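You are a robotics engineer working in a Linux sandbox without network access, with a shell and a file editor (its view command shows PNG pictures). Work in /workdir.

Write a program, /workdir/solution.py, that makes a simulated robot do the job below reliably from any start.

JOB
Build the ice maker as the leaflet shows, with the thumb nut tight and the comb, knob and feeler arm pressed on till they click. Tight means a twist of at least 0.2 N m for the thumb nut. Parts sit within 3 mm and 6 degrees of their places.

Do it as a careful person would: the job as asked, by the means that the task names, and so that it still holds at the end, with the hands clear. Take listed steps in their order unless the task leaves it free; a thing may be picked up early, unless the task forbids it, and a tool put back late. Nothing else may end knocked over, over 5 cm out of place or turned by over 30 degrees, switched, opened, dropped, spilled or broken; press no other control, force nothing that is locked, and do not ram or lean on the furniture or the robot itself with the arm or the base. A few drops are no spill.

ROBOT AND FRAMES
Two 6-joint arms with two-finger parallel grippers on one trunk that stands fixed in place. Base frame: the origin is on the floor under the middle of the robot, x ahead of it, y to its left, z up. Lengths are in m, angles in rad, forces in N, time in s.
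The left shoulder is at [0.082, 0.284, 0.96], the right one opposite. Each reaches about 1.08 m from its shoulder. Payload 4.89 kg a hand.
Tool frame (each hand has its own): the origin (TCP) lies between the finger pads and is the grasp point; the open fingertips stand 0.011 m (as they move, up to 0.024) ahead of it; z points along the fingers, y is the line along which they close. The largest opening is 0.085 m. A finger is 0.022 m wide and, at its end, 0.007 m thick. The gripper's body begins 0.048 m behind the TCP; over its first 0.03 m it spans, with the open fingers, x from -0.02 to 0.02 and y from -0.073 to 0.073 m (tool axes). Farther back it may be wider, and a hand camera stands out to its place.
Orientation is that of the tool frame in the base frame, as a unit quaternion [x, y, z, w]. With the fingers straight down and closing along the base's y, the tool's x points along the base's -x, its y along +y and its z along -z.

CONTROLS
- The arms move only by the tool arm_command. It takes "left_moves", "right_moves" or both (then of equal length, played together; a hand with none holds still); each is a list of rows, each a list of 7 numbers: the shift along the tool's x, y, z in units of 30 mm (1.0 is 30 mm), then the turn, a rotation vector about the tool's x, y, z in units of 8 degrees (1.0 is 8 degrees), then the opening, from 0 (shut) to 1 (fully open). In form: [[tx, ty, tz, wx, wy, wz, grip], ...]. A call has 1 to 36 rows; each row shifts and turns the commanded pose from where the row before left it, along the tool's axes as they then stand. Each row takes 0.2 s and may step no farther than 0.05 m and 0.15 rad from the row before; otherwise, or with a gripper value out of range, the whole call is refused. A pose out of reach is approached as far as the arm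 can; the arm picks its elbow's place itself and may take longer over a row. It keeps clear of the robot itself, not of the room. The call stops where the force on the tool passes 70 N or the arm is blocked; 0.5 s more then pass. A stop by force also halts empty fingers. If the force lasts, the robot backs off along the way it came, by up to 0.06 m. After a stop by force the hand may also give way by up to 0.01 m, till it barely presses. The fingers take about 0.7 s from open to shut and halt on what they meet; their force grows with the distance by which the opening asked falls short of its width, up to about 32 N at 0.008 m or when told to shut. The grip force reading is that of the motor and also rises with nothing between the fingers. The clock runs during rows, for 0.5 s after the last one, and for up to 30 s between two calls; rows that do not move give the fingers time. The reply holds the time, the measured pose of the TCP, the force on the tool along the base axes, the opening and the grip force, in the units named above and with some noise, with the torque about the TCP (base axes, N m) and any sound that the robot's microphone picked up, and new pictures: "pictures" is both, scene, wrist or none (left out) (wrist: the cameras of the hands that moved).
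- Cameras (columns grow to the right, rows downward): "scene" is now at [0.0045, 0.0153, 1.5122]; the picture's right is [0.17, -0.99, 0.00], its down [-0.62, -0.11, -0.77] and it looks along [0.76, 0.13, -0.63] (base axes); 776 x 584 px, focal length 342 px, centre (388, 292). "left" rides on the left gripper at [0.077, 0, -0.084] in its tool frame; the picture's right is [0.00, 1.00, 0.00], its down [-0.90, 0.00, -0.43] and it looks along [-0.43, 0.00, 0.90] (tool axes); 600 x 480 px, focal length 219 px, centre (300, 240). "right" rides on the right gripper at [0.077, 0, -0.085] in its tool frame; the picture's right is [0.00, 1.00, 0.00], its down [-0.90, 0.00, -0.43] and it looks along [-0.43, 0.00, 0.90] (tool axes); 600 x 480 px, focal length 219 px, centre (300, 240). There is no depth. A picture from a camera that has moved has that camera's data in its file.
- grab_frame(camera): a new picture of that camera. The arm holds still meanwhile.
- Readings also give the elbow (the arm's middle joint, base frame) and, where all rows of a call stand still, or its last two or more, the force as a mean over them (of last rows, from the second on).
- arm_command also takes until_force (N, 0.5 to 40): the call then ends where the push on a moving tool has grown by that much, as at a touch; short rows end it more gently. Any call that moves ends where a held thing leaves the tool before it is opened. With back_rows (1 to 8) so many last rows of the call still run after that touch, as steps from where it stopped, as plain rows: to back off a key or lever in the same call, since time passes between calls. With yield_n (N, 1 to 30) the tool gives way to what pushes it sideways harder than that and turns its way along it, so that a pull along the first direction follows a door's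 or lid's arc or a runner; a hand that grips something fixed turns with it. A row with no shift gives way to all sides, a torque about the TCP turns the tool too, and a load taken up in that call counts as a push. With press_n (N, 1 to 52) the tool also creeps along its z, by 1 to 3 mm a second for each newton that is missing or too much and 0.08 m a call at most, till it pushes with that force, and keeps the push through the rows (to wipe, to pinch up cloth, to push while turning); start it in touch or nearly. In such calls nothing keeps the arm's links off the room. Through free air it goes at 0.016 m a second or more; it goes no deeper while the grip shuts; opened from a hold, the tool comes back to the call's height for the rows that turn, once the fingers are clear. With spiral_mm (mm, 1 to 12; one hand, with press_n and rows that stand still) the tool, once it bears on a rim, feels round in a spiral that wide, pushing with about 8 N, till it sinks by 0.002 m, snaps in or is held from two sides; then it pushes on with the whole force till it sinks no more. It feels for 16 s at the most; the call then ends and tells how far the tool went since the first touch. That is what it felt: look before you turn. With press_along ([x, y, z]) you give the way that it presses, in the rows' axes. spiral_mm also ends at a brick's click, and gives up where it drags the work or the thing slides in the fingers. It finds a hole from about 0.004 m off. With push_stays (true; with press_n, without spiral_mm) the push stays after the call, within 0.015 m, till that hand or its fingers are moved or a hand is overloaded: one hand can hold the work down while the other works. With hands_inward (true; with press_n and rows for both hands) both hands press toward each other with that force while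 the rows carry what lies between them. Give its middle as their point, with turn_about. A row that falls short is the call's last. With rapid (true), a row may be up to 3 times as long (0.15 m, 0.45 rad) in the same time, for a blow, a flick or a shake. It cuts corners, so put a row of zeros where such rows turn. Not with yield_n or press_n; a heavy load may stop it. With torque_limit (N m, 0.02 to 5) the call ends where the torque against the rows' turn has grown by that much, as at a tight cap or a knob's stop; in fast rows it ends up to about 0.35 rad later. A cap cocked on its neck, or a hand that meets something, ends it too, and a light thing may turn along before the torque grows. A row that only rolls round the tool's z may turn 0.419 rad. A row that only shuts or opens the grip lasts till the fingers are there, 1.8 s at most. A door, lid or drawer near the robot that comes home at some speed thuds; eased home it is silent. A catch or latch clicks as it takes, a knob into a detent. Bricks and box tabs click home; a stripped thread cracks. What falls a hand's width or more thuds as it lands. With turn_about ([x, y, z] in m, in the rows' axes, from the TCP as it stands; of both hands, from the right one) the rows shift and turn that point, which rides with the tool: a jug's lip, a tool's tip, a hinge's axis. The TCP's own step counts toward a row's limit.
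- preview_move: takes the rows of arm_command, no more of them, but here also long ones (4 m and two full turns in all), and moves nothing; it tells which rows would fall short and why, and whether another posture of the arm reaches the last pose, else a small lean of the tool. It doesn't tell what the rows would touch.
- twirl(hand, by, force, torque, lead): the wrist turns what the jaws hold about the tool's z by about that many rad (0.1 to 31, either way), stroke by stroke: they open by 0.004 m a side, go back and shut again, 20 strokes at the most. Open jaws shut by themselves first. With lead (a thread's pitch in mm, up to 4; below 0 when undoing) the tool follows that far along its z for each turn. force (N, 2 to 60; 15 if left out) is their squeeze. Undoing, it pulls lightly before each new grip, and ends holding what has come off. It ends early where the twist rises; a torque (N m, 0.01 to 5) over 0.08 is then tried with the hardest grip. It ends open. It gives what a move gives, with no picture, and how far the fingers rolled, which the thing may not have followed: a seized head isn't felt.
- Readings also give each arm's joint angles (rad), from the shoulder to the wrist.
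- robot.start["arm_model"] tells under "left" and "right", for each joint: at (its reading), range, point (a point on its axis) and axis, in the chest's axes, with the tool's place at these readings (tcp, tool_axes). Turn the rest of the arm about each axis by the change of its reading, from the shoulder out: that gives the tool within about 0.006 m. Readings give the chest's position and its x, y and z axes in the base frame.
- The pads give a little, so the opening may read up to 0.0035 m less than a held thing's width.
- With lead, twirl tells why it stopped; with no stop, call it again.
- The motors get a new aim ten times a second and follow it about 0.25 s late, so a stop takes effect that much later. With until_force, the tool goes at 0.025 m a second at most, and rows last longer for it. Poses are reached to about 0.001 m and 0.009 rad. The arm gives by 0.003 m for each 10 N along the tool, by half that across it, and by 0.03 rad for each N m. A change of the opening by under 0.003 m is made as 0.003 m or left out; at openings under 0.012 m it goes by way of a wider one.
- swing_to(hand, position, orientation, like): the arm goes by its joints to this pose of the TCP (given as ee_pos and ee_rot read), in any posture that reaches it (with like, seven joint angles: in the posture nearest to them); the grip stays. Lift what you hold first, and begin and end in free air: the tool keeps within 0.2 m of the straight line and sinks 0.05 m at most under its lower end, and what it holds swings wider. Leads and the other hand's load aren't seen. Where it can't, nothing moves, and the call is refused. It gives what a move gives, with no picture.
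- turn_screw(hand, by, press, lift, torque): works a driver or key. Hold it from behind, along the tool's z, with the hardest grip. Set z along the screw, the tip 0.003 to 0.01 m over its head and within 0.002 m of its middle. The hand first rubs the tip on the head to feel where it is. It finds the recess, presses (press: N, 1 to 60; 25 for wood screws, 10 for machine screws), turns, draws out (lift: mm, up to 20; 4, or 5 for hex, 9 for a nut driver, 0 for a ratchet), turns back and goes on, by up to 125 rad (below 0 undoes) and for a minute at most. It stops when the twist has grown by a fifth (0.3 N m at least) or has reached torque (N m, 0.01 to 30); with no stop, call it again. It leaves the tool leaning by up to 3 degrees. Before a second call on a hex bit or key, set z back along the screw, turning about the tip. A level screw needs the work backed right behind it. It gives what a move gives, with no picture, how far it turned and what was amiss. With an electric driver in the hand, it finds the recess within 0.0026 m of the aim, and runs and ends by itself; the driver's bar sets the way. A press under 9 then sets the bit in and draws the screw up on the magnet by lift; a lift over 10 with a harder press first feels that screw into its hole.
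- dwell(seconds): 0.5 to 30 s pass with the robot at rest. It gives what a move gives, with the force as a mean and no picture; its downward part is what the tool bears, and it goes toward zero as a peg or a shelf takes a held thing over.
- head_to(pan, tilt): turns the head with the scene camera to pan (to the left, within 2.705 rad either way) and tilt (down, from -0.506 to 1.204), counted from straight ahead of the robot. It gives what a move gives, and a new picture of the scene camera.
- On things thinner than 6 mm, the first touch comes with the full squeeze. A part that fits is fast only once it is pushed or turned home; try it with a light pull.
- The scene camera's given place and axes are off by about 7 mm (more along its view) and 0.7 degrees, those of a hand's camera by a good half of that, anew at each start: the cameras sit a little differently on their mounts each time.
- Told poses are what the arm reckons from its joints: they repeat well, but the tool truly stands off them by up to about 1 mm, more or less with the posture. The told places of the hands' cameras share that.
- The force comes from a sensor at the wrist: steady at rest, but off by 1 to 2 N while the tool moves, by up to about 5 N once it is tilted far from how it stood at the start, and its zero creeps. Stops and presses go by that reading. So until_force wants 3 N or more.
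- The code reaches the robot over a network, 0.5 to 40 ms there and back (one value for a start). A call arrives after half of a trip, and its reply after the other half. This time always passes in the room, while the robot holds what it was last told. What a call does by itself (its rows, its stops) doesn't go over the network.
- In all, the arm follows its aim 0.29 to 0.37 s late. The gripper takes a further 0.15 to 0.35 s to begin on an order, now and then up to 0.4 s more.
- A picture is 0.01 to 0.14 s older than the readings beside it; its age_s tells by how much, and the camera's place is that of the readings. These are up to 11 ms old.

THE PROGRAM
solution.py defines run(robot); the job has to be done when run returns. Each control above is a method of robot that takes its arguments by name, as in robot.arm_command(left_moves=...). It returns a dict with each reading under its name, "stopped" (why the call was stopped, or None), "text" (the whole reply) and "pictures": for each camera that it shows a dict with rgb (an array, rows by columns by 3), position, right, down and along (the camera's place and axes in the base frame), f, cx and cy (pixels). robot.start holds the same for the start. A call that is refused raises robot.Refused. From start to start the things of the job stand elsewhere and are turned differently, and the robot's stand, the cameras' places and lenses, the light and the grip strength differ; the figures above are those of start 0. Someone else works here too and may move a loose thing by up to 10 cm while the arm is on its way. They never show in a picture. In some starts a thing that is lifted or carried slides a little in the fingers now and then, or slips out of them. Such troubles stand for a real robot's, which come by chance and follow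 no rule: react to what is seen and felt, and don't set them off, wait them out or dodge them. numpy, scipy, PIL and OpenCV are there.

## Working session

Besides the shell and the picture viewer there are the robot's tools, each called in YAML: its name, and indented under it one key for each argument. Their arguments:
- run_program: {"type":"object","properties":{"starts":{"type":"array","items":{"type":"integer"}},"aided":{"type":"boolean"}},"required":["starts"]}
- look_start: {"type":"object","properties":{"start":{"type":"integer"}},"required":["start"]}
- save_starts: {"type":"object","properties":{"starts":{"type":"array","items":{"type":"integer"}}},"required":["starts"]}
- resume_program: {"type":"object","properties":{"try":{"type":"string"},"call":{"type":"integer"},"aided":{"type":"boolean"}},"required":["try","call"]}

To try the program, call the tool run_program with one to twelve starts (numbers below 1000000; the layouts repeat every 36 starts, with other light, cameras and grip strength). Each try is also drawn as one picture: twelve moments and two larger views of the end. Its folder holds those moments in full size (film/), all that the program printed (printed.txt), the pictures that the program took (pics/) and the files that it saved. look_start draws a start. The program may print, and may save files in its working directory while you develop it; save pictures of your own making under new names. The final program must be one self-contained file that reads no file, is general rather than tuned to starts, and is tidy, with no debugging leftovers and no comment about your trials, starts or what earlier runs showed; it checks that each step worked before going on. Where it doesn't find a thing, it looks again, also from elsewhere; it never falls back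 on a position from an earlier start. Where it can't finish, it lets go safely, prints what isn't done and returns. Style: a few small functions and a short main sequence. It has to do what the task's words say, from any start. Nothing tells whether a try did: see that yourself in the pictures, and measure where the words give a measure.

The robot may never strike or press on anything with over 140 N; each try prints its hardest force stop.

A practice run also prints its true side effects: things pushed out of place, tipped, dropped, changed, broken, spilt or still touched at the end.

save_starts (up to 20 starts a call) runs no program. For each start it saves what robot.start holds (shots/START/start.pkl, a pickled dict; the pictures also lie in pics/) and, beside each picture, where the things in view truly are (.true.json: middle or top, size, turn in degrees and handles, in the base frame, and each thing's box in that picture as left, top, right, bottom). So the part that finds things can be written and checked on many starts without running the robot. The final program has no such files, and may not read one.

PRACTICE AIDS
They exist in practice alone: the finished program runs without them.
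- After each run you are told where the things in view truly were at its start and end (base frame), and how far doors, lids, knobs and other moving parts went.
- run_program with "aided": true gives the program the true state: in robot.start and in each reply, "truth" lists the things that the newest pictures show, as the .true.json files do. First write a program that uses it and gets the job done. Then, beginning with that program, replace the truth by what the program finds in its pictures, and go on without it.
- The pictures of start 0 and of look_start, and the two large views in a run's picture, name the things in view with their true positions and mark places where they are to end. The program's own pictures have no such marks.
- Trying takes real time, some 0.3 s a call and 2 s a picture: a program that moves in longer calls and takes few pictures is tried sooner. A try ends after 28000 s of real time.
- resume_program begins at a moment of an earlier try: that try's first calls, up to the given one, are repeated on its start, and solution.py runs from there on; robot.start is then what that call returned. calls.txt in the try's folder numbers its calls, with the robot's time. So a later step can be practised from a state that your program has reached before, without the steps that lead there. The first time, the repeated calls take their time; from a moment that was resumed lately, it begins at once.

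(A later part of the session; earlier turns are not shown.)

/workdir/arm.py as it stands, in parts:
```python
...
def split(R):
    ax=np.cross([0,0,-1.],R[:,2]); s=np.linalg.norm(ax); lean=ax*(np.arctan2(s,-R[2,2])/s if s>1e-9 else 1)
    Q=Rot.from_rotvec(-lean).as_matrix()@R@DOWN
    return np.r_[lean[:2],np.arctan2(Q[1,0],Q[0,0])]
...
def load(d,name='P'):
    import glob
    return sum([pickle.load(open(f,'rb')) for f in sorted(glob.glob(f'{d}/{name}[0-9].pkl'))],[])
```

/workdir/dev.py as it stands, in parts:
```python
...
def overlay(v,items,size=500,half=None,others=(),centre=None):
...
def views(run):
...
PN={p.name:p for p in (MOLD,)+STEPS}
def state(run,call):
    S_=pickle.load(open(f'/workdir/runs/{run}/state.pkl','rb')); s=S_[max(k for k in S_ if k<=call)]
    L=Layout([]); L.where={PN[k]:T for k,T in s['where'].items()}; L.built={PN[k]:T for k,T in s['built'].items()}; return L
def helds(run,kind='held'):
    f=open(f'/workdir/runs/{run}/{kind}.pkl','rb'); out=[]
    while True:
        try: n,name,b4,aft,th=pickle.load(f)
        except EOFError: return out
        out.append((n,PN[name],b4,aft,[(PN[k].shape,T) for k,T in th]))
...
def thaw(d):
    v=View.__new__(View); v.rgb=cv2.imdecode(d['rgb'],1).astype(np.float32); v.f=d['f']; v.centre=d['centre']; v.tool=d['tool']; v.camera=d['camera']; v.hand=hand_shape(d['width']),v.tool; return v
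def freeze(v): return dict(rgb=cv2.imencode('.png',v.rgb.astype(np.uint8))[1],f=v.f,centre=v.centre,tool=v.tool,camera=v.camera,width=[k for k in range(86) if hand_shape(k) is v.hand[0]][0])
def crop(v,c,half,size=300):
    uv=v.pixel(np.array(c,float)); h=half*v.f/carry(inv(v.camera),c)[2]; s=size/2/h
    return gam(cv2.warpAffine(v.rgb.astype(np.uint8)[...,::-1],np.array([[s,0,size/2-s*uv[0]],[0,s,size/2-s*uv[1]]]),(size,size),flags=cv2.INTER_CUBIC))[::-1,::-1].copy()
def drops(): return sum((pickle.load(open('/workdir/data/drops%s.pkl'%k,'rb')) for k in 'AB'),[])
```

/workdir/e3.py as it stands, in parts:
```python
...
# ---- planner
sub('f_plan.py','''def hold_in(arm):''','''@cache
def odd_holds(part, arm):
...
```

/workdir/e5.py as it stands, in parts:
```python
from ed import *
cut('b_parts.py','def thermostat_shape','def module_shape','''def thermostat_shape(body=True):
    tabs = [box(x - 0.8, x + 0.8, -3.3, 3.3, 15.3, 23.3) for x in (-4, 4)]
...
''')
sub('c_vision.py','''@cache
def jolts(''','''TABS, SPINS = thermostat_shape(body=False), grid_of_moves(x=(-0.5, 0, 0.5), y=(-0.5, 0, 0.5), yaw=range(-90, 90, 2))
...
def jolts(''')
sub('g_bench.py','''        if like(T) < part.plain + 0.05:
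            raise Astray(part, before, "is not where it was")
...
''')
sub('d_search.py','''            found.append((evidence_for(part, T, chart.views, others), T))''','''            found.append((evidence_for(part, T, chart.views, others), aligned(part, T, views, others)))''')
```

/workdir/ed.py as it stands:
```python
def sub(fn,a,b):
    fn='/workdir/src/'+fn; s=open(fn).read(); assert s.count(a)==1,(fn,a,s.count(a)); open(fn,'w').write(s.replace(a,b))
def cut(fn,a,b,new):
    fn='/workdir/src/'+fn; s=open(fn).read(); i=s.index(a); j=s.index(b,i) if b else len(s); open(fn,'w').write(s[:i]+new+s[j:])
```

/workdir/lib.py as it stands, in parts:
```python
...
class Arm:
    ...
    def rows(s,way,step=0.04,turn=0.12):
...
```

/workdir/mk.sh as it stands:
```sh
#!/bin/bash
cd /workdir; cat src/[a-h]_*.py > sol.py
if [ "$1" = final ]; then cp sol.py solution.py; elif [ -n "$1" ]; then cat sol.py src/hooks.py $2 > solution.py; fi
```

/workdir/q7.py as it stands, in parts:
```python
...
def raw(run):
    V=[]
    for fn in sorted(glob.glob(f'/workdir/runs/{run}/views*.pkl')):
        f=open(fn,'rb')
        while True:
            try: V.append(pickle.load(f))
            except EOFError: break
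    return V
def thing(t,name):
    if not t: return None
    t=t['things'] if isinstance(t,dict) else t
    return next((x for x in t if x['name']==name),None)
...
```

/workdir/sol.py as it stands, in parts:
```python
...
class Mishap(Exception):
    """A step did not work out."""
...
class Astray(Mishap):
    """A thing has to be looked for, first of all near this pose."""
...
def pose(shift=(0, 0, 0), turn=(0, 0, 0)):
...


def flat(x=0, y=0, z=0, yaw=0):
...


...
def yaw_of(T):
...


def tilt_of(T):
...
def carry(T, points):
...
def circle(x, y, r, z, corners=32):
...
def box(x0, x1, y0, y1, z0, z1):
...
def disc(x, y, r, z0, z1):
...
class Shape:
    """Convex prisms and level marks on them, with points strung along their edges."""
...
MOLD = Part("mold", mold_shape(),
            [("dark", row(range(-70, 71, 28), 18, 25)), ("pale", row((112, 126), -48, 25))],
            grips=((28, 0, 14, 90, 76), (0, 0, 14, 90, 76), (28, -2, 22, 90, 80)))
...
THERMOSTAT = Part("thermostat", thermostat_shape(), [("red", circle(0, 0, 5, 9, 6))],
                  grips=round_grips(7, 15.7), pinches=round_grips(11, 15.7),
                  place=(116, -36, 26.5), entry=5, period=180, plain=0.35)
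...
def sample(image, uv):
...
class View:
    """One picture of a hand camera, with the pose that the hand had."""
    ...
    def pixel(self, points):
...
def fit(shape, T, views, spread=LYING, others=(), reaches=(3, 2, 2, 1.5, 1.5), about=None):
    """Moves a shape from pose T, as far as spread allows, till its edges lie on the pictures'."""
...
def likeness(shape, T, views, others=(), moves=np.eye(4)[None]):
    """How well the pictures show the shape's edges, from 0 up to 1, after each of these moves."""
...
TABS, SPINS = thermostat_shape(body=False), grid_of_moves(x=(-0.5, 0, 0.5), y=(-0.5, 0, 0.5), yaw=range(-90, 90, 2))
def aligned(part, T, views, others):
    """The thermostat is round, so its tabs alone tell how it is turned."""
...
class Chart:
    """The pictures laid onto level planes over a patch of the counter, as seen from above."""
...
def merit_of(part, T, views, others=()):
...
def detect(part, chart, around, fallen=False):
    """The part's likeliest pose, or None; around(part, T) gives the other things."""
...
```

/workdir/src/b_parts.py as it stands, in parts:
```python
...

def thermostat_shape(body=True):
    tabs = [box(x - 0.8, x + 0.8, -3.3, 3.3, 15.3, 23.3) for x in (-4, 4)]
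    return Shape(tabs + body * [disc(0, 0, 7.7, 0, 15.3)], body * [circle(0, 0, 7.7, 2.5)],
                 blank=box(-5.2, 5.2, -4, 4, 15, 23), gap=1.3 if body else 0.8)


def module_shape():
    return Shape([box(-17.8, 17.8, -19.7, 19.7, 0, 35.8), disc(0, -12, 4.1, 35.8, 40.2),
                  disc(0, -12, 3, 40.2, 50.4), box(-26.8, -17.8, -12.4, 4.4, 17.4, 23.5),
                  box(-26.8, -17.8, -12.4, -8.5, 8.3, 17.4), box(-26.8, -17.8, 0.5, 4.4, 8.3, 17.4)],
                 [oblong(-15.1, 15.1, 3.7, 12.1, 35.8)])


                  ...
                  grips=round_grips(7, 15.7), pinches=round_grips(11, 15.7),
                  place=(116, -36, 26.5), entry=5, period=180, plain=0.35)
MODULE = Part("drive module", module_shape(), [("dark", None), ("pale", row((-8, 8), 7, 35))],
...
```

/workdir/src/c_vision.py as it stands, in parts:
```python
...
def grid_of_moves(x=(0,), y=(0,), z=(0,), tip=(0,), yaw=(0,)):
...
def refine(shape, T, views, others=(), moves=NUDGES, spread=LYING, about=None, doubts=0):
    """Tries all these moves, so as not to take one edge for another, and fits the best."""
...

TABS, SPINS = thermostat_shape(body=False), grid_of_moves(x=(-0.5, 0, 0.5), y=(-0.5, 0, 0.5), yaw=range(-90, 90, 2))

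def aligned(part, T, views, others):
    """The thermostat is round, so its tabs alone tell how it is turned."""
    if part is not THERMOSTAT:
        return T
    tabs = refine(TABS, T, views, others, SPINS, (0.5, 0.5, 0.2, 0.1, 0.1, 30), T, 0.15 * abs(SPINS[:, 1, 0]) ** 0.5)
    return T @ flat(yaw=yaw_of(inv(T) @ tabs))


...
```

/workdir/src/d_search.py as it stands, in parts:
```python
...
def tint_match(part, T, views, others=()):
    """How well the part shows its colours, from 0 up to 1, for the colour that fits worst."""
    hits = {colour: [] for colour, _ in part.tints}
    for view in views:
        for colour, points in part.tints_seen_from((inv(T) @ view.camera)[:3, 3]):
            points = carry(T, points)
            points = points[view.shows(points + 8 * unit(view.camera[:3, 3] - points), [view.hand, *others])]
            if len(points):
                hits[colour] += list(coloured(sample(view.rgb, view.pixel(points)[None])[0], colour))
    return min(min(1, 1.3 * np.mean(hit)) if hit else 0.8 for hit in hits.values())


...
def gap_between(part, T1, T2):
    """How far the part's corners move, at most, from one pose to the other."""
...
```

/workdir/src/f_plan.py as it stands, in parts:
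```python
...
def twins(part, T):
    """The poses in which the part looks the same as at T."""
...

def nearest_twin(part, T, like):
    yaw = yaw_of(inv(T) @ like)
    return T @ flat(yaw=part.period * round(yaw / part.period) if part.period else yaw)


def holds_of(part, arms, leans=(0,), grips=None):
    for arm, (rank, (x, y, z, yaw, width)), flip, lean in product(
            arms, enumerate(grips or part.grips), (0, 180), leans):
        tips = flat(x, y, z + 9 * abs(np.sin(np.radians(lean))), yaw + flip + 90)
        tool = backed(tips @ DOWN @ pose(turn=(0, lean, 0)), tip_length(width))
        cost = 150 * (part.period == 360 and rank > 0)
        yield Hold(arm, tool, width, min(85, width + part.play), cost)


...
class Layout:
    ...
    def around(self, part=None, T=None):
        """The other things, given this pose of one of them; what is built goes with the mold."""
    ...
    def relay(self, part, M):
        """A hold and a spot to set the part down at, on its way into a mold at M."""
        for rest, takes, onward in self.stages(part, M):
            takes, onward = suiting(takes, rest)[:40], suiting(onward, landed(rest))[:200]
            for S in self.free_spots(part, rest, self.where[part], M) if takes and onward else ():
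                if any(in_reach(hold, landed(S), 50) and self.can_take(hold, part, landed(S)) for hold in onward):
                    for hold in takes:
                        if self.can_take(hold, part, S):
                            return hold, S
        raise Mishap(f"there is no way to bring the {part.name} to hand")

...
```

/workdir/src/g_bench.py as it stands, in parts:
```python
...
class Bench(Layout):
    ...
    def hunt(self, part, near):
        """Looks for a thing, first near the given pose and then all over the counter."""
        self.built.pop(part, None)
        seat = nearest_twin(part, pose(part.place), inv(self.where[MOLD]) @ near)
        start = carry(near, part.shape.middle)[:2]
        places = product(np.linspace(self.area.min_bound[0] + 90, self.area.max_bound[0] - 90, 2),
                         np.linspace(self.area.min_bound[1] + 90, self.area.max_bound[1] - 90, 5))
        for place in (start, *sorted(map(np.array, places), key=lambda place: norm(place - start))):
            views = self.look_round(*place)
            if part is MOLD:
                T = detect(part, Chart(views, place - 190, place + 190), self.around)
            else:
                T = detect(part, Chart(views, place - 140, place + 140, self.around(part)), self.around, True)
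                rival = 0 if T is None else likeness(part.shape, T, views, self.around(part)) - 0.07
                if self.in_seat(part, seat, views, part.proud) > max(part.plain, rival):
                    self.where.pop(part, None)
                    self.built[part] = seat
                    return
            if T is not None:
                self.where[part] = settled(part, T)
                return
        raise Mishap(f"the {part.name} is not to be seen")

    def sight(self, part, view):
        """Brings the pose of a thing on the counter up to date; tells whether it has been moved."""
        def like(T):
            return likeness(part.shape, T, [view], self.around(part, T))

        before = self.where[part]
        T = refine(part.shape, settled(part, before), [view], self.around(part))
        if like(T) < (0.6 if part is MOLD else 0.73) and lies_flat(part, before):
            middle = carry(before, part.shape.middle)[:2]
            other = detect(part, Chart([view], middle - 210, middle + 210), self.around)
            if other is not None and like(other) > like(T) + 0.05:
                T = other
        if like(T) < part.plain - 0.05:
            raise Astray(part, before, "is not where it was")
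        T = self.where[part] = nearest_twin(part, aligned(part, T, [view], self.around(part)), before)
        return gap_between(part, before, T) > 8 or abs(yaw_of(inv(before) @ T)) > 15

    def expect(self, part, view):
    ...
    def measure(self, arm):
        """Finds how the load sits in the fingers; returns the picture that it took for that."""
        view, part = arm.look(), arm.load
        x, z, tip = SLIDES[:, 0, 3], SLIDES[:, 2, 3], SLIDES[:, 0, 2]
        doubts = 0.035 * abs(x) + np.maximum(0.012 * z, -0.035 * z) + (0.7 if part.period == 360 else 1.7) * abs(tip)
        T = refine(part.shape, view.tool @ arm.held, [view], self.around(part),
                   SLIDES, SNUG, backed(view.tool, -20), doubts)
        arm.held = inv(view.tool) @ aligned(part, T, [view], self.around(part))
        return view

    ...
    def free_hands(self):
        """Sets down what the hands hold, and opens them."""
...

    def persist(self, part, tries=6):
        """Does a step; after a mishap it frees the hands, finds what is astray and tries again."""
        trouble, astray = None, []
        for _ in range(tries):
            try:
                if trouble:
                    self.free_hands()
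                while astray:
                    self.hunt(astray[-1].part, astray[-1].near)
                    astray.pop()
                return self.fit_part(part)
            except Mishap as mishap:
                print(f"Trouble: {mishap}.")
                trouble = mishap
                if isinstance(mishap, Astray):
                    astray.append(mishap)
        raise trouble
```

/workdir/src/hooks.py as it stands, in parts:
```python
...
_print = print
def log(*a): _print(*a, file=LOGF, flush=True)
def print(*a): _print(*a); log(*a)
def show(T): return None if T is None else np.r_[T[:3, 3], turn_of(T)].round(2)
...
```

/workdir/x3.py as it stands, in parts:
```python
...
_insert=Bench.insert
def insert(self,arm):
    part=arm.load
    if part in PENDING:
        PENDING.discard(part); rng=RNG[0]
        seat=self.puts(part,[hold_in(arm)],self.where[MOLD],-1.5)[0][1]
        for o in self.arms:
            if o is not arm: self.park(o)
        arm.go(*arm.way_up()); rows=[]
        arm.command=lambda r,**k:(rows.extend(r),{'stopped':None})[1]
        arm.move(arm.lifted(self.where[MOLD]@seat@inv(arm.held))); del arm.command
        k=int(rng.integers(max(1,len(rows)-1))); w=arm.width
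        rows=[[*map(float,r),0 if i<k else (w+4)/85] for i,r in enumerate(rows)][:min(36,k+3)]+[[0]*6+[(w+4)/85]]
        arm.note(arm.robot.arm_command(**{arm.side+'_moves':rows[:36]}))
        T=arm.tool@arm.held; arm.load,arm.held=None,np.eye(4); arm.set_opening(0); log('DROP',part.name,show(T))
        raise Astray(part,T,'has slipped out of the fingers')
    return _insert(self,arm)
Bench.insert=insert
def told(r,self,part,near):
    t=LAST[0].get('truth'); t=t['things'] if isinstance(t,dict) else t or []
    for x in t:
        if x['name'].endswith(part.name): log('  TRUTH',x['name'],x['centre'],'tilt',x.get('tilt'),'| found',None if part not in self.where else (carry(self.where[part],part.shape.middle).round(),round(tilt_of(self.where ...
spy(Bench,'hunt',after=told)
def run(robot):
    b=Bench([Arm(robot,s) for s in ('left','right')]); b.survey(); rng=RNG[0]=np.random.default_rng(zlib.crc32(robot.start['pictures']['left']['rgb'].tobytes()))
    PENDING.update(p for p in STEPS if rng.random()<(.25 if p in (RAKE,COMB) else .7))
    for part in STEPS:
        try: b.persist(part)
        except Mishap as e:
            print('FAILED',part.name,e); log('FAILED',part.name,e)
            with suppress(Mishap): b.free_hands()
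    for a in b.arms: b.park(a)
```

```bash
cd /workdir; for r in 0 4; do ./lg 025_start$r | grep -A6 DROP | cut -c1-150; done; ./lg 025_start19 | grep -v "sight mold" | sed -n '/put_in.*thermostat/,/FAILED head/p' | grep -v "^Trouble: there\|free_hands" | cut -c1-140 | head -90
```

```text
DROP thermostat [748.66  18.12 986.     0.06   0.07  89.48]
Trouble: the thermostat has slipped out of the fingers.
==free_hands 92
==hunt 96 thermostat [748.66  18.12 986.     0.06   0.07  89.48]
 detect thermostat [744.17  20.53 930.78 141.66  86.9   11.24]
 in_seat thermostat 0.0 3
  TRUTH mold thermostat [0.718, 0.088, 0.893] tilt 90 | found (array([747.,  19., 920.]), 165)
DROP fill cup [848.58 183.49 985.4   -0.03   0.1  -29.18]
Trouble: the fill cup has slipped out of the fingers.
==free_hands 60
==hunt 64 fill cup [848.58 183.49 985.4   -0.03   0.1  -29.18]
 detect fill cup [ 884.28  164.99  903.67   -0.58  126.46 -127.31]
 in_seat fill cup 0.2 3
  TRUTH fill cup [0.878, 0.141, 0.904] tilt 90 | found (array([877., 142., 904.]), 90)
--
DROP thermostat [786.8  -45.68 984.77  -3.78  -1.03  85.88]
Trouble: the thermostat has slipped out of the fingers.
==free_hands 160
==hunt 164 thermostat [786.8  -45.68 984.77  -3.78  -1.03  85.88]
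 detect thermostat [800.04  43.08 928.21  -5.4   39.31 168.57]
 in_seat thermostat 0.0 3
  TRUTH mold thermostat [0.8, 0.045, 0.937] tilt 35 | found (array([800.,  48., 939.]), 26)
==put_in 107 thermostat
==pick 107 thermostat ('left', 0, array([ -0.  ,   0.  ,  30.78, 109.58, 142.8 ,  -0.  ]))
 detect thermostat [721.83 142.27 884.98  -0.01   0.01  94.49]
 sight thermostat 0.75 d [ 0.31  0.07  0.3  -0.   -0.03 86.94] [721.9  142.19 884.99  -0.     0.    93.26]
Trouble: the thermostat has been moved.
==put_in 111 thermostat
==pick 111 thermostat ('left', 0, array([  0.  ,   0.  ,  30.78, 127.28, 127.28,  -0.  ]))
 detect thermostat [721.64 142.03 885.01   0.     0.01   3.38]
 sight thermostat 0.81 d [ -0.15   0.27   0.02   0.01   0.   -89.87] [721.64 142.03 885.01   0.     0.01   3.39]
Trouble: the thermostat has been moved.
==put_in 115 thermostat
==pick 115 thermostat ('left', 0, array([ -0.  ,   0.  ,  30.78, 109.58, 142.8 ,  -0.  ]))
 sight thermostat 0.73 d [ 0.12  0.29 -0.02 -0.01 -0.01  3.03] [721.74 142.32 884.99  -0.    -0.     6.41]
 detect thermostat [ 713.3   215.59  885.04    0.     -0.01 -173.49]
 sight thermostat 0.88 d [-0.21 73.75  0.05 -0.   -0.    0.3 ] [713.3  215.59 885.04  -0.01  -0.     6.71]
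Trouble: the thermostat has been moved.
==put_in 123 thermostat
==pick 123 thermostat ('left', 0, array([ -0.  ,   0.  ,  30.78, 109.58, 142.8 ,  -0.  ]))
 detect thermostat [713.06 215.77 884.97  -0.01   0.    90.32]
 sight thermostat 0.76 d [-0.13  0.25 -0.05  0.    0.   84.7 ] [713.14 215.82 884.99  -0.     0.    91.41]
Trouble: the thermostat has been moved.
==put_in 127 thermostat
==pick 127 thermostat ('left', 0, array([  0.  ,   0.  ,  30.78, 127.28, 127.28,  -0.  ]))
 detect thermostat [712.92 215.63 885.01   0.     0.     6.82]
 sight thermostat 0.81 d [ -0.19   0.23   0.02   0.    -0.   -84.57] [712.92 215.63 885.01   0.     0.     6.84]
Trouble: the thermostat has been moved.
==put_in 131 thermostat
==pick 131 thermostat ('left', 0, array([ -0.  ,   0.  ,  30.78, 109.58, 142.8 ,  -0.  ]))
 detect thermostat [712.88 215.82 884.98  -0.01   0.   101.98]
 sight thermostat 0.76 d [ -0.02   0.2   -0.03  -0.    -0.02 -84.05] [712.88 215.82 884.98  -0.    -0.01 -77.2 ]
Trouble: the thermostat has been moved.
FAILED thermostat the thermostat has been moved
FAILED thermostat the thermostat has been moved
==put_in 135 drive module
==pick 135 drive module ('right', 0, array([  -0.  ,   -0.  ,   48.09, -127.28,  127.28,    0.  ]))
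 sight drive module 0.69 d [-0.12  0.1   0.94 -0.06  0.08  0.23] [ 781.42 -144.28  885.02   -0.02   -0.01   21.55]
 sight drive module 0.82 d [0.18 0.01 0.   0.03 0.01 0.02] [ 781.59 -144.2   885.03    0.01    0.01   21.57]
DROP drive module [ 786.9  -129.01  985.1    -0.04    0.24    0.49]
Trouble: the drive module has slipped out of the fingers.
==hunt 156 drive module [ 786.9  -129.01  985.1    -0.04    0.24    0.49]
 detect drive module [ 849.7  -154.51  903.03    4.55  124.71  125.87]
 in_seat drive module -0.05 3
  TRUTH drive module [0.854, -0.144, 0.905] tilt 90 | found (array([ 856., -130.,  903.]), 89)
==put_in 162 drive module
==shift 162 drive module [805.45  56.31 884.41  -0.01   0.08 -89.91]
==pick 162 drive module ('right', 370, array([ -4.5 ,  15.51,  19.  ,  69.28,  69.28, -69.28]))
 sight drive module 0.53 d [ 0.62 -0.01  0.85  0.01  0.8   0.  ] [ 849.14 -153.62  903.03    3.68  125.13  126.28]
 sight drive module 0.5 d [ 0.27 -0.01 -0.04 -0.   -1.53 -0.01] [ 848.88 -153.65  903.02    5.32  124.34  125.48]
==set_down 171 right [ 847.99 -115.68  904.75   89.31   -6.41   -6.23]
 held drive module 0.67 d [-0.32 -0.08  0.08  0.01 -0.17 -0.12] [ 847.63 -114.77 1004.37   89.05   -6.29   -6.01]
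 lowered drive module -1.46 [ 0.26 -1.47  0.21  0.08 -0.34  0.11]
==shift 177 drive module [805.45  56.31 884.41  -0.01   0.08 -89.91]
==pick 177 drive module ('right', 265, array([ -4.5 ,   5.58,  27.04,  97.52,  97.52, -45.48]))
 sight drive module 0.1 d [-0.41  0.   -1.12 -0.    0.45 -0.  ] [ 847.73 -114.51  904.74   89.32   -6.05   -5.88]
 sight drive module 0.45 d [ 0.69  0.    0.29  0.02 -0.43 -0.01] [ 848.38 -114.89  904.75   89.32   -6.38   -6.22]
==set_down 184 right [ 822.77 -156.46  885.      0.      0.     51.95]
Trouble: the drive module has slipped out of the fingers.
==hunt 189 drive module [ 848.63 -115.16 1025.91   89.22   -6.86   -6.63]
 detect drive module [ 843.05 -149.4   904.52  -89.57    6.65   -6.44]
 in_seat drive module -0.05 3
  TRUTH drive module [0.842, -0.123, 0.905] tilt 90 | found (array([ 842., -124.,  905.]), 90)
==put_in 195 drive module
==shift 195 drive module [805.45  56.31 884.41  -0.01   0.08 -89.91]
==pick 195 drive module ('right', 265, array([ -4.5 , -15.75,  23.28, -83.74,  83.74,  58.63]))
 sight drive module 0.43 d [ 0.28 -0.    0.23 -0.01 -0.41  0.  ] [ 843.36 -149.21  904.53  -89.6     6.33   -6.12]
 sight drive module 0.58 d [-0.27 -0.03 -0.05  0.    0.52 -0.  ] [ 843.08 -149.23  904.56  -89.57    6.74   -6.53]
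==set_down 202 right [ 846.55 -148.14  892.4   -21.9    -2.53   13.3 ]
 held drive module 0.73 d [-0.16  0.05  0.05  0.02 -0.4   0.1 ] [ 846.91 -148.17 1021.73  -21.66   -2.4    13.2 ]
 lowered drive module -0.92 [ 0.45  0.41 -0.83  0.4  -0.18 -0.31]
==pick 210 drive module ('right', 0, array([  -0.  ,   -0.  ,   48.09, -127.28,  127.28,    0.  ]))
 detect drive module [ 845.12 -139.73  885.12   -0.01    0.02   12.48]
 sight drive module 0.74 d [ 0.57  8.51  0.12 -0.01  0.02 -0.98] [ 845.12 -139.73  885.12   -0.01    0.02   12.48]
Trouble: the drive module has been moved.
==put_in 214 drive module
==pick 214 drive module ('right', 0, array([  -0.  ,   -0.  ,   48.09, -127.28,  127.28,    0.  ]))
 sight drive module 0.68 d [-0.06  0.02 -0.08  0.01 -0.02  0.12] [ 845.06 -139.72  885.04   -0.      0.     12.59]
 sight drive module 0.8 d [ 0.04 -0.37 -0.01  0.02 -0.    0.07] [ 845.18 -140.08  885.03    0.02    0.01   12.66]
==insert 221 right
 held drive module 0.7 d [-0.05 -0.02 -0.16  0.07 -0.99  0.02] [810.44 -62.1  984.87   0.58  -0.61 -89.85]
 held drive module 0.72 d [ 0.24  0.02 -0.33  0.01 -0.24 -0.01] [809.12 -63.33 926.    -0.21  -0.09 -90.37]
 lowered drive module 0.34 [ 0.24  0.13  0.34 -0.01 -0.13  0.34]
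 in_seat drive module 0.75 1
==put_in 237 head cover
==pick 237 head cover ('right', 0, array([  -0.  ,   -0.  ,   42.91, -127.28,  127.28,    0.  ]))
 sight head cover 0.96 d [-0.27  0.03  0.56 -0.07  0.05  0.04] [ 830.89 -242.98  884.79   -0.03    0.01  -56.92]
 sight head cover 0.93 d [ 0.    0.02 -0.11  0.04 -0.   -0.01] [ 830.9  -242.97  884.68    0.01   -0.01  -56.93]
DROP head cover [ 815.62 -133.08  985.6     0.18    0.19  -76.9 ]
Trouble: the head cover has slipped out of the fingers.
==hunt 254 head cover [ 815.62 -133.08  985.6     0.18    0.19  -76.9 ]
 detect head cover [ 769.45 -163.74  912.96  -52.77   81.47   50.57]
```

```bash
cd /workdir; sed -n '/==pick 177/,/==hunt 189/p' runs/025_start19/log.txt | cut -c1-220; cat > q10.py <<'E'
from dev import *
exec(open('q7.py').read().split('DATA=[]')[0])
DATA=[]
for run in ('025_start19','025_start0','025_start4'):
    R=raw(run)
    for n,p,b4,aft,oth in helds(run,'sight'):
        pic,tcp,m,w=R[n]; t=thing(pic.get('truth'),'mold thermostat')
        if p is THERMOSTAT and t:
            q=dict(pic); q['rgb']=cv2.imdecode(q['rgb'],1); v=View(q,tcp,m,w)
            DATA.append(dict(run=run,n=n,kind='sight',T=aft,yaw=t['yaw'],tilt=t.get('tilt'),c=t['centre'],view=freeze(v),others=[([k for k in PN if PN[k].shape is s][0],T) for s,T in oth]))
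pickle.dump(DATA,open('data/th4.pkl','wb'))
ims=[crop(thaw(d['view']),carry(d['T'],(0,0,12)),16,300) for d in DATA[:8]]; cv2.imwrite('v/a.png',np.vstack([np.hstack(ims[:4]),np.hstack(ims[4:8])]))
E
python q10.py
```

```text
==pick 177 drive module ('right', 265, array([ -4.5 ,   5.58,  27.04,  97.52,  97.52, -45.48]))
    178 r 377.2 [ 825.5 -241.3 1034.4] [ 39.   -5.7 -98.1] w85.3/0 F [-1.4 -0.2  0.5] T [-0.01, -0.14, -0.12]  
    179 r 378.1 [ 825.6 -241.7 1034.4] [ 38.9  -5.5 -98. ] w85.3/0 F [-1.4 -0.4  0.3] T [0.03, -0.14, -0.12]  
  view 43
 sight drive module 0.1 d [-0.41  0.   -1.12 -0.    0.45 -0.  ] [ 847.73 -114.51  904.74   89.32   -6.05   -5.88]
    180 r 379.9 [ 837.1 -162.2  937.4] [ 39.4  -5.4 -97.5] w53.1/0 F [-2.3 -0.2  0.8] T [-0.05, -0.23, -0.19]  
    181 r 380.7 [ 837.  -162.2  937.5] [ 39.5  -5.3 -97.3] w53.1/0 F [-1.9 -0.6  1.2] T [-0.03, -0.19, -0.16]  
  view 44
 sight drive module 0.45 d [ 0.69  0.    0.29  0.02 -0.43 -0.01] [ 848.38 -114.89  904.75   89.32   -6.38   -6.22]
    182 r 381.6 [ 837.  -163.3  937.7] [ 38.9  -5.6 -97.8] w53.1/0 F [-1.9  0.   0.9] T [-0.08, -0.2, -0.17]  
    183 r 384.7 [ 840.  -141.1  911.2] [ 39.3  -5.8 -98.4] w53.1/0 F [-2.2 -0.1  0.8] T [-0.05, -0.21, -0.17]  
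    184 r 386.6 [ 840.  -141.1  911.4] [ 39.1  -5.9 -98.4] w44.7/41 F [-2.  -0.2  0.8] T [-0.03, -0.2, -0.15]  
==set_down 184 right [ 822.77 -156.46  885.      0.      0.     51.95]
    185 r 387.9 [ 840.1 -141.3 1032.6] [ 39.   -6.1 -98.5] w12.5/2 F [-1.9  0.3  0.4] T [-0.05, -0.21, -0.17] stopped in row 4 (right hand): the held thing left the tool; the commanded pose is now the measured one 
Trouble: the drive module has slipped out of the fingers.
==free_hands 185
    186 l 388.8 [ 519.5  480.5 1079.4] [-0.  -0.  -0.1] w85.3/0 F [ 0.1  0.  -0.2] T [0.0, 0.03, 0.0]  
    187 r 390.1 [ 840.1 -141.2 1032.8] [ 39.2  -6.  -98.4] w20.9/0 F [-2.1  0.1  0.3] T [-0.03, -0.23, -0.19]  
    188 r 391.2 [ 840.3 -142.  1033.7] [ 39.2  -6.  -98.4] w20.9/0 F [-2.1  0.7  0.4] T [-0.09, -0.21, -0.18]  
    189 r 392.9 [ 840.3 -141.9 1033.6] [ 39.2  -6.  -98.4] w85.3/0 F [-1.9  0.7  0.1] T [-0.06, -0.19, -0.17]  
==hunt 189 drive module [ 848.63 -115.16 1025.91   89.22   -6.86   -6.63]
```

View /workdir/v/a.png

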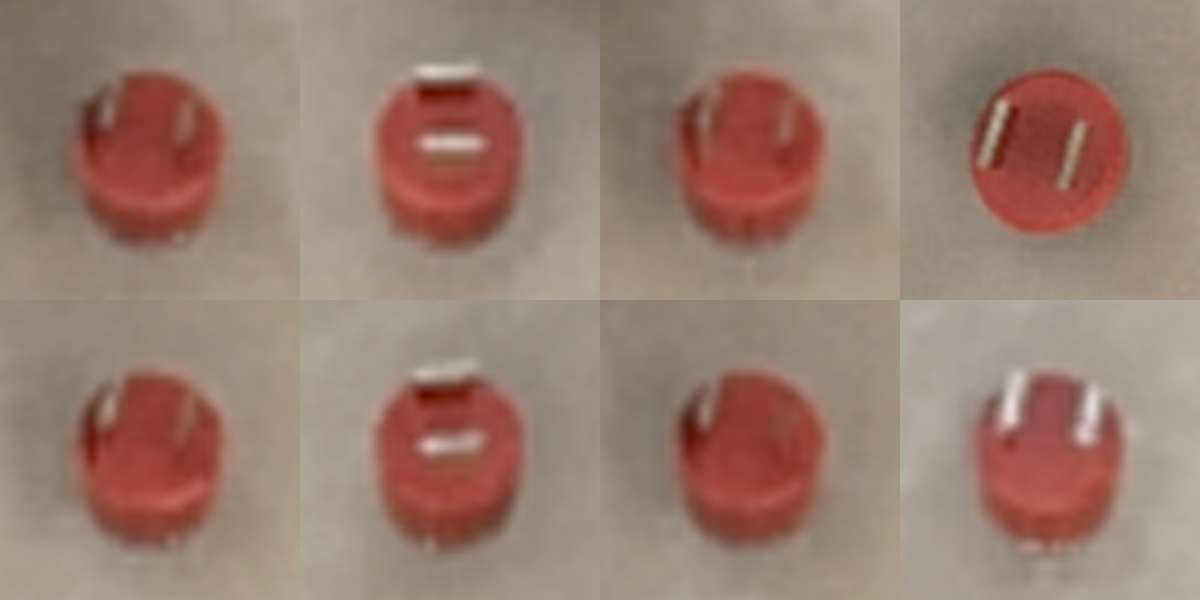

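```bash
cd /workdir; cat > q9.py <<'E'
from dev import *
D=sum((pickle.load(open('data/th%d.pkl'%i,'rb')) for i in range(5)),[])
D=[d for d in D if d['tilt']<3]; sh=THERMOSTAT.shape
rng=np.random.default_rng(0); F=[]
P=np.array([(x+o,y,23.3) for o in (0,-1.8,1.8) for x in (-4,4) for y in np.linspace(-2.6,2.6,6)])
Pin=np.array([(x,y,z) for x in (-4,4) for y in np.linspace(-2.6,2.6,6) for z in (23.3,)])
for d in D:
    v=thaw(d['view']); oth=[(PN[k].shape,T) for k,T in d['others']]
    T0=d['T']@flat(yaw=d['yaw']-yaw_of(d['T'])); dist=norm(v.camera[:3,3]-T0[:3,3]); kind=d['kind']+('N' if d['kind']=='sight' and dist<185 else '')
    T1=fit(sh,T0@flat(yaw=rng.choice([0,90])),[v],(1,1,.2,.1,.1,.1),oth); T1=T1@flat(yaw=d['yaw']-yaw_of(T1))
    W=T1@SPINS; L=likeness(TABS,T1@flat(yaw=45),[v],oth,W@inv(T1@flat(yaw=45)))
    rgb=sample(v.rgb,v.pixel(P@W[:,:3,:3].transpose(0,2,1)+W[:,None,:3,3])); g=np.log(rgb[...,1]+15).reshape(len(W),3,2,-1)
    F.append((kind,L,g))
pickle.dump(F,open('data/thF.pkl','wb'))
E
OMP_NUM_THREADS=1 timeout 560 python q9.py; cat > q11.py <<'E'
from dev import *
F=pickle.load(open('data/thF.pkl','rb')); yaw=np.array([yaw_of(S) for S in SPINS])
def ev(name,fn):
    out={}
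    for kind,L,g in F:
        s=fn(L,g); out.setdefault(kind,[]).append((abs(yaw[s.argmax()]),s[abs(yaw)<7].max()-s[abs(yaw)>20].max()))
    print(name,*['%s bad %d m %s'%(k,(np.array(v)[:,0]>8).sum(),np.sort(np.array(v)[:,1])[:3]) for k,v in out.items()])
ridge=lambda g,c:np.clip((g[:,0]-g[:,1:].max(1))/c,-1,1)
ev('L',lambda L,g:L)
for c in (.1,.25):
  for w in (.3,.6,1):
    ev('L+%.1f r%.2f'%(w,c),lambda L,g:L+w*ridge(g,c).mean((1,2)))
    ev('L+%.1f rmax%.2f'%(w,c),lambda L,g:L+w*np.maximum(0,ridge(g,c)).mean((1,2)))
E
python q11.py
```

```text
L sight bad 5 m [-0.23 -0.21 -0.18] sightN bad 2 m [-0.12 -0.04  0.08] held bad 0 m [0.06 0.1  0.13] seat bad 0 m [0.12 0.15 0.17]
L+0.3 r0.10 sight bad 3 m [-0.07 -0.01  0.  ] sightN bad 3 m [-0.11  0.04  0.1 ] held bad 3 m [-0.03  0.1   0.12] seat bad 0 m [0.09 0.13 0.22]
L+0.3 rmax0.10 sight bad 4 m [-0.09 -0.04 -0.03] sightN bad 3 m [-0.11  0.06  0.1 ] held bad 2 m [0.01 0.11 0.14] seat bad 0 m [0.12 0.16 0.18]
L+0.6 r0.10 sight bad 3 m [-0.01  0.04  0.07] sightN bad 4 m [-0.1  -0.01  0.04] held bad 5 m [-0.12 -0.07  0.01] seat bad 0 m [0.1  0.11 0.28]
L+0.6 rmax0.10 sight bad 4 m [-0.05 -0.01  0.03] sightN bad 3 m [-0.1   0.07  0.08] held bad 3 m [-0.03  0.13  0.13] seat bad 0 m [0.11 0.15 0.2 ]
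L+1.0 r0.10 sight bad 2 m [-0.03  0.12  0.22] sightN bad 4 m [-0.09 -0.08 -0.04] held bad 9 m [-0.35 -0.24 -0.2 ] seat bad 1 m [0.06 0.13 0.37]
L+1.0 rmax0.10 sight bad 1 m [0.03 0.03 0.05] sightN bad 3 m [-0.09  0.05  0.05] held bad 4 m [-0.08 -0.    0.1 ] seat bad 0 m [0.1  0.13 0.25]
L+0.3 r0.25 sight bad 3 m [-0.12  0.    0.01] sightN bad 3 m [-0.14  0.01  0.09] held bad 3 m [-0.02  0.08  0.14] seat bad 0 m [0.1  0.22 0.23]
L+0.3 rmax0.25 sight bad 4 m [-0.13 -0.04 -0.03] sightN bad 3 m [-0.15  0.01  0.09] held bad 3 m [0.01 0.1  0.15] seat bad 0 m [0.12 0.19 0.2 ]
L+0.6 r0.25 sight bad 2 m [-0.04 -0.02  0.08] sightN bad 4 m [-0.17 -0.04  0.05] held bad 3 m [-0.1   0.02  0.03] seat bad 0 m [0.03 0.24 0.33]
L+0.6 rmax0.25 sight bad 4 m [-0.1   0.01  0.02] sightN bad 3 m [-0.17  0.04  0.05] held bad 3 m [-0.04  0.07  0.15] seat bad 0 m [0.09 0.21 0.24]
L+1.0 r0.25 sight bad 1 m [-0.05  0.1   0.19] sightN bad 4 m [-0.19 -0.12 -0.02] held bad 7 m [-0.26 -0.21 -0.12] seat bad 1 m [-0.07  0.26  0.45]
L+1.0 rmax0.25 sight bad 3 m [-0.05  0.03  0.05] sightN bad 3 m [-0.2  -0.01  0.  ] held bad 5 m [-0.1  -0.01  0.13] seat bad 0 m [0.05 0.24 0.28]/workdir/q9.py:12: RuntimeWarning: invalid value encountered in log
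  rgb=sample(v.rgb,v.pixel(P@W[:,:3,:3].transpose(0,2,1)+W[:,None,:3,3])); g=np.log(rgb[...,1]+15).reshape(len(W),3,2,-1)
```

```bash
cd /workdir; cat > e6.py <<'E'
from ed import *
sub('g_bench.py','''        T = self.where[part] = nearest_twin(part, aligned(part, T, [view], self.around(part)), before)
        return gap_between(part, before, T) > 8 or abs(yaw_of(inv(before) @ T)) > 15
''','''        self.where[part] = T if part.period == 360 else T @ flat(yaw=yaw_of(inv(T) @ before))
        return gap_between(part, before, T) > 8
''')
sub('g_bench.py','''        arm.held = inv(view.tool) @ aligned(part, T, [view], self.around(part))
''','''        turned = aligned(part, T, [view], self.around(part))
        arm.held = inv(view.tool) @ turned
        if abs(yaw_of(inv(T) @ turned)) > 20:
            raise Mishap(f"the {part.name} has turned in the fingers")
''')
sub('g_bench.py','seat = nearest_twin(part, pose(part.place), inv(self.where[MOLD]) @ near)','seat = min(twins(part, pose(part.place)), key=lambda seat: abs(yaw_of(inv(self.where[MOLD] @ seat) @ near)))')
cut('f_plan.py','def nearest_twin(','def holds_of(','')
sub('f_plan.py','raise Mishap(f"there is no way to bring the {part.name} to hand")','raise Astray(part, self.where[part], "cannot be taken as it lies")')
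sub('d_search.py','''    return min(min(1, 1.3 * np.mean(hit)) if hit else 0.8 for hit in hits.values())''','''    return min(min(1, 1.3 * np.mean(hit)) if hit else 0.8 * (rank > 0) for rank, hit in enumerate(hits.values()))''')
E
python e6.py; ./mk.sh; cat >> dev.py <<'E'
def nearest_twin(part, T, like):
    yaw = yaw_of(inv(T) @ like)
    return T @ flat(yaw=part.period * round(yaw / part.period) if part.period else yaw)
E
cat > q12.py <<'E'
from dev import *
D=drops(); TR=pickle.load(open('data/droptruth.pkl','rb')); rows=[]
for i in (41,3):
    V=[thaw(v) for v in D[i]['views']]; rows.append([crop(v,carry(TR[i],(0,0,10)),20,300) for v in V]+[overlay(V[0],[(THERMOSTAT.shape,TR[i])],300)])
import re
for run,c in (('025_start0',(718,88,893)),('025_start4',(800,45,937))):
    V=views(run); L=open(f'runs/{run}/log.txt').read(); n=[int(x) for x in re.findall(r'view (\d+)',L[re.search(r'==hunt \d+ thermostat',L).start():])][:3]; print(n)
    rows.append([crop(V[k],c,20,300) for k in n]+[np.zeros((300,300,3),np.uint8)])
cv2.imwrite('v/a.png',np.vstack([np.hstack(r) for r in rows]))
E
python q12.py
```

```text
[27, 28, 29]
[41, 42, 43]
```

View /workdir/v/a.png

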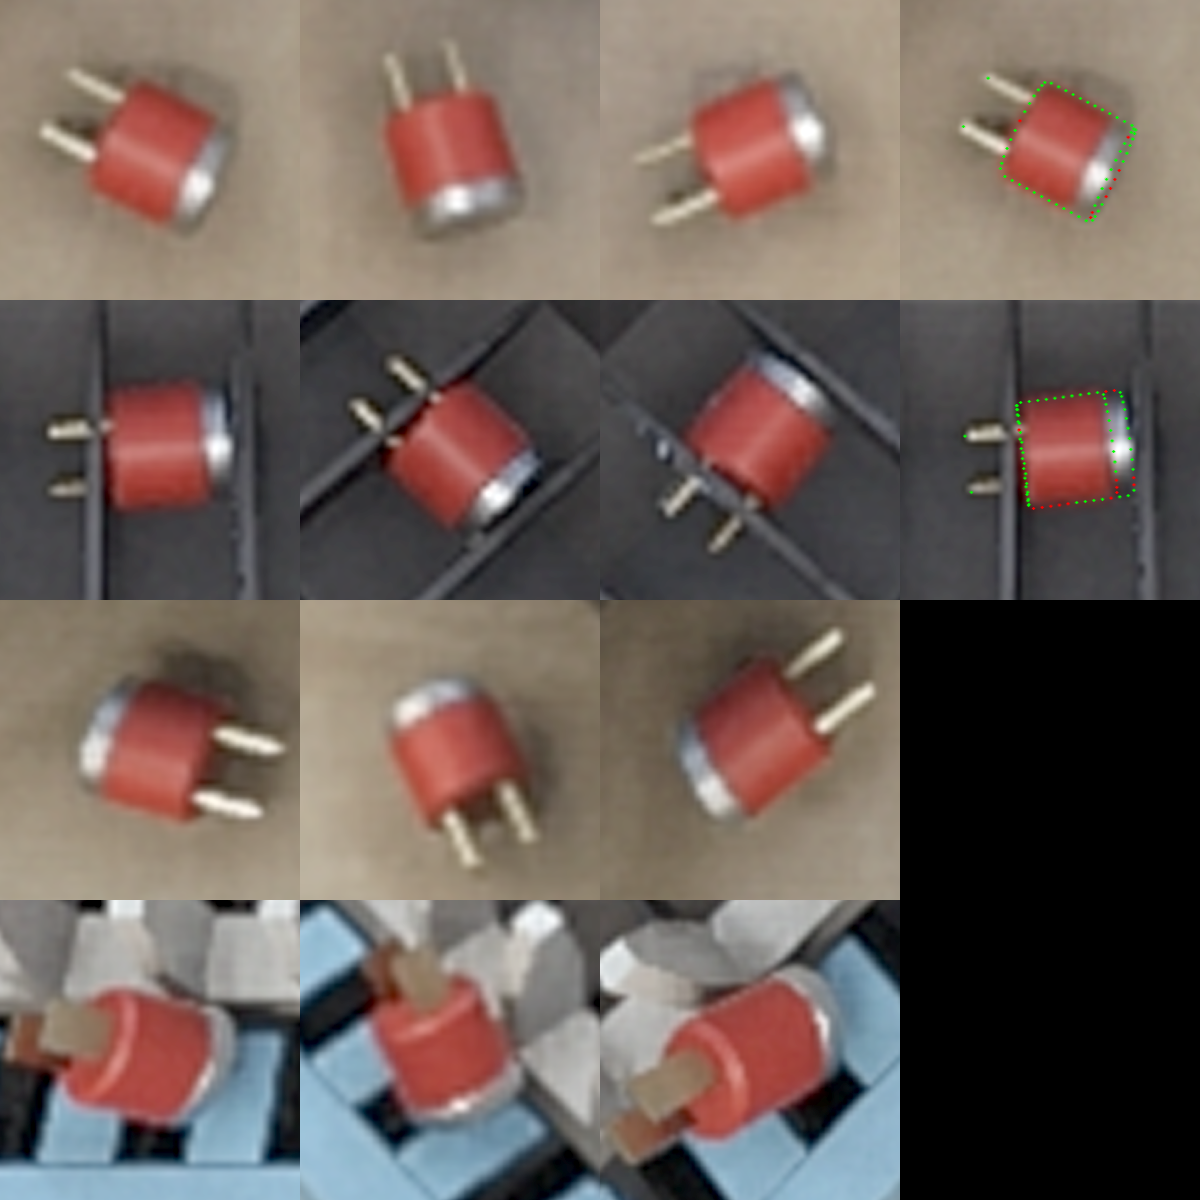

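```bash
cd /workdir; cat > q13.py <<'E'
from dev import *
import sys,re
tabs=[box(x-.8,x+.8,-3.3,3.3,15.3,23.3) for x in (-4,4)]
mk=lambda b:Shape([disc(0,0,7.7,0,15.3),*tabs],[circle(0,0,7.7,2.5)],blank=b,gap=1.3)
VAR={'outer':mk(box(-4.5,4.5,-4,4,15,23)),'upper':mk(box(-5.2,5.2,-4,4,15,18.5)),'box':mk(None)}
D=drops(); TR=pickle.load(open('data/droptruth.pkl','rb'))
cases=[([thaw(v) for v in D[i]['views']],[(PN[k].shape,T) for k,T in D[i]['others']],np.array(D[i]['truth']['centre'])*1e3,D[i]['truth']['tilt']) for i in (41,3,23)]
for run,c,t,n,call in (('025_start0',(718,88,893),90,27,96),('025_start4',(800,45,937),35,41,164)):
    cases.append((views(run)[n:n+3],state(run,call).around(THERMOSTAT),np.array(c),t))
U=[d for d in sum((pickle.load(open('data/th%d.pkl'%i,'rb')) for i in (2,3,4)),[]) if d['tilt']<3]
for k in sys.argv[1:]:
    sh=THERMOSTAT.shape=VAR[k]; res={}
    for d in U:
        v=thaw(d['view']); oth=[(PN[q].shape,T) for q,T in d['others']]; T=fit(sh,d['T']@flat(yaw=d['yaw']-yaw_of(d['T'])),[v],(1,1,.2,.1,.1,1),oth); res.setdefault(d['kind'],[]).append(likeness(sh,T,[v],oth))
    print(k,{q:(round(min(r),2),round(np.median(r),2)) for q,r in res.items()})
    for V,oth,c,t in cases:
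        T=detect(THERMOSTAT,Chart(V,c[:2]-70,c[:2]+70,oth),lambda *a:oth,True); print('  ',t,None if T is None else (round(tilt_of(T)),(carry(T,(0,0,7.6))-c).round(),round(merit_of(THERMOSTAT,T,V,oth),2)),flush=True)
E
export OMP_NUM_THREADS=1; (timeout 560 python q13.py outer > o1.txt &); timeout 560 python q13.py upper box; cat o1.txt
```

```text
upper {'held': (np.float64(0.42), np.float64(0.5)), 'seat': (np.float64(0.39), np.float64(0.51)), 'sight': (np.float64(0.5), np.float64(0.61))}
   90 (92, array([ 0.,  1., -2.]), np.float64(0.68))
   90 (10, array([-0.,  1.,  3.]), np.float64(0.62))
   61 (62, array([ 1.,  0., -0.]), np.float64(0.67))
   90 (104, array([ 0., -1.,  1.]), np.float64(0.52))
   35 (29, array([-1., -0.,  1.]), np.float64(0.49))
box {'held': (np.float64(0.41), np.float64(0.49)), 'seat': (np.float64(0.37), np.float64(0.48)), 'sight': (np.float64(0.46), np.float64(0.57))}
   90 (92, array([ 0.,  1., -2.]), np.float64(0.63))
   90 (10, array([-0.,  1.,  3.]), np.float64(0.62))
   61 (64, array([1., 0., 0.]), np.float64(0.63))
   90 (94, array([ 0., -2.,  0.]), np.float64(0.52))
   35 (38, array([-1.,  0.,  0.]), np.float64(0.46))
outer {'held': (np.float64(0.42), np.float64(0.51)), 'seat': (np.float64(0.42), np.float64(0.52)), 'sight': (np.float64(0.5), np.float64(0.65))}
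   90 (92, array([ 0.,  1., -2.]), np.float64(0.61))
   90 (11, array([-1.,  1.,  5.]), np.float64(0.64))
   61 (63, array([ 1.,  0., -0.]), np.float64(0.66))
   90 (91, array([ 0., -2.,  0.]), np.float64(0.37))
   35 (38, array([-1., -0.,  1.]), np.float64(0.44))
```

```bash
cd /workdir; cat > e7.py <<'E'
from ed import *
cut('b_parts.py','def thermostat_shape','def module_shape','''TABS = [box(x - 0.8, x + 0.8, -3.3, 3.3, 15.3, 23.3) for x in (-4, 4)]
TAB_ENDS = Shape(TABS, blank=box(-5.2, 5.2, -4, 4, 15, 23), gap=0.8)


def thermostat_shape():
    return Shape([disc(0, 0, 7.7, 0, 15.3), *TABS], [circle(0, 0, 7.7, 2.5)],
                 blank=box(-5.2, 5.2, -4, 4, 15, 18.5), gap=1.3)


''')
sub('b_parts.py','period=180, plain=0.35','period=180, plain=0.3')
sub('c_vision.py','TABS, SPINS = thermostat_shape(body=False), grid_of_moves(','SPINS = grid_of_moves(')
sub('c_vision.py','''    tabs = refine(TABS, T, views, others, SPINS, (0.5, 0.5, 0.2, 0.1, 0.1, 30), T, 0.15 * abs(SPINS[:, 1, 0]) ** 0.5)
''','''    doubts = 0.12 * np.sqrt(abs(SPINS[:, 1, 0]))
    tabs = refine(TAB_ENDS, T, views, others, SPINS, (0.5, 0.5, 0.2, 0.1, 0.1, 30), T, doubts)
''')
sub('g_bench.py','def persist(self, part, tries=6)','def persist(self, part, tries=8)')
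sub('hooks.py','def print(*a): _print(*a); log(*a)','SAID = [None]\ndef print(*a):\n    if a != SAID[0]: _print(*a)\n    SAID[0] = a; log(*a)')
E
python e7.py; python - <<'E'
s=open('/workdir/x3.py').read()
s=s.replace("            with suppress(Mishap): b.free_hands()","            with suppress(Mishap): b.free_hands()\n            b.where.pop(part,None)")
s=s.replace("    return _insert(self,arm)\n","    return _insert(self,arm)\n_hunt=Bench.hunt; HUNTS={}\ndef hunt(self,part,near):\n    HUNTS[part]=HUNTS.get(part,0)+1\n    if HUNTS[part]>4: raise Mishap('enough')\n    return _hunt(self,part,near)\nBench.hunt=hunt\n")
open('/workdir/x3.py','w').write(s)
E
./mk.sh dev x3.py
```

```text
(no output)
```

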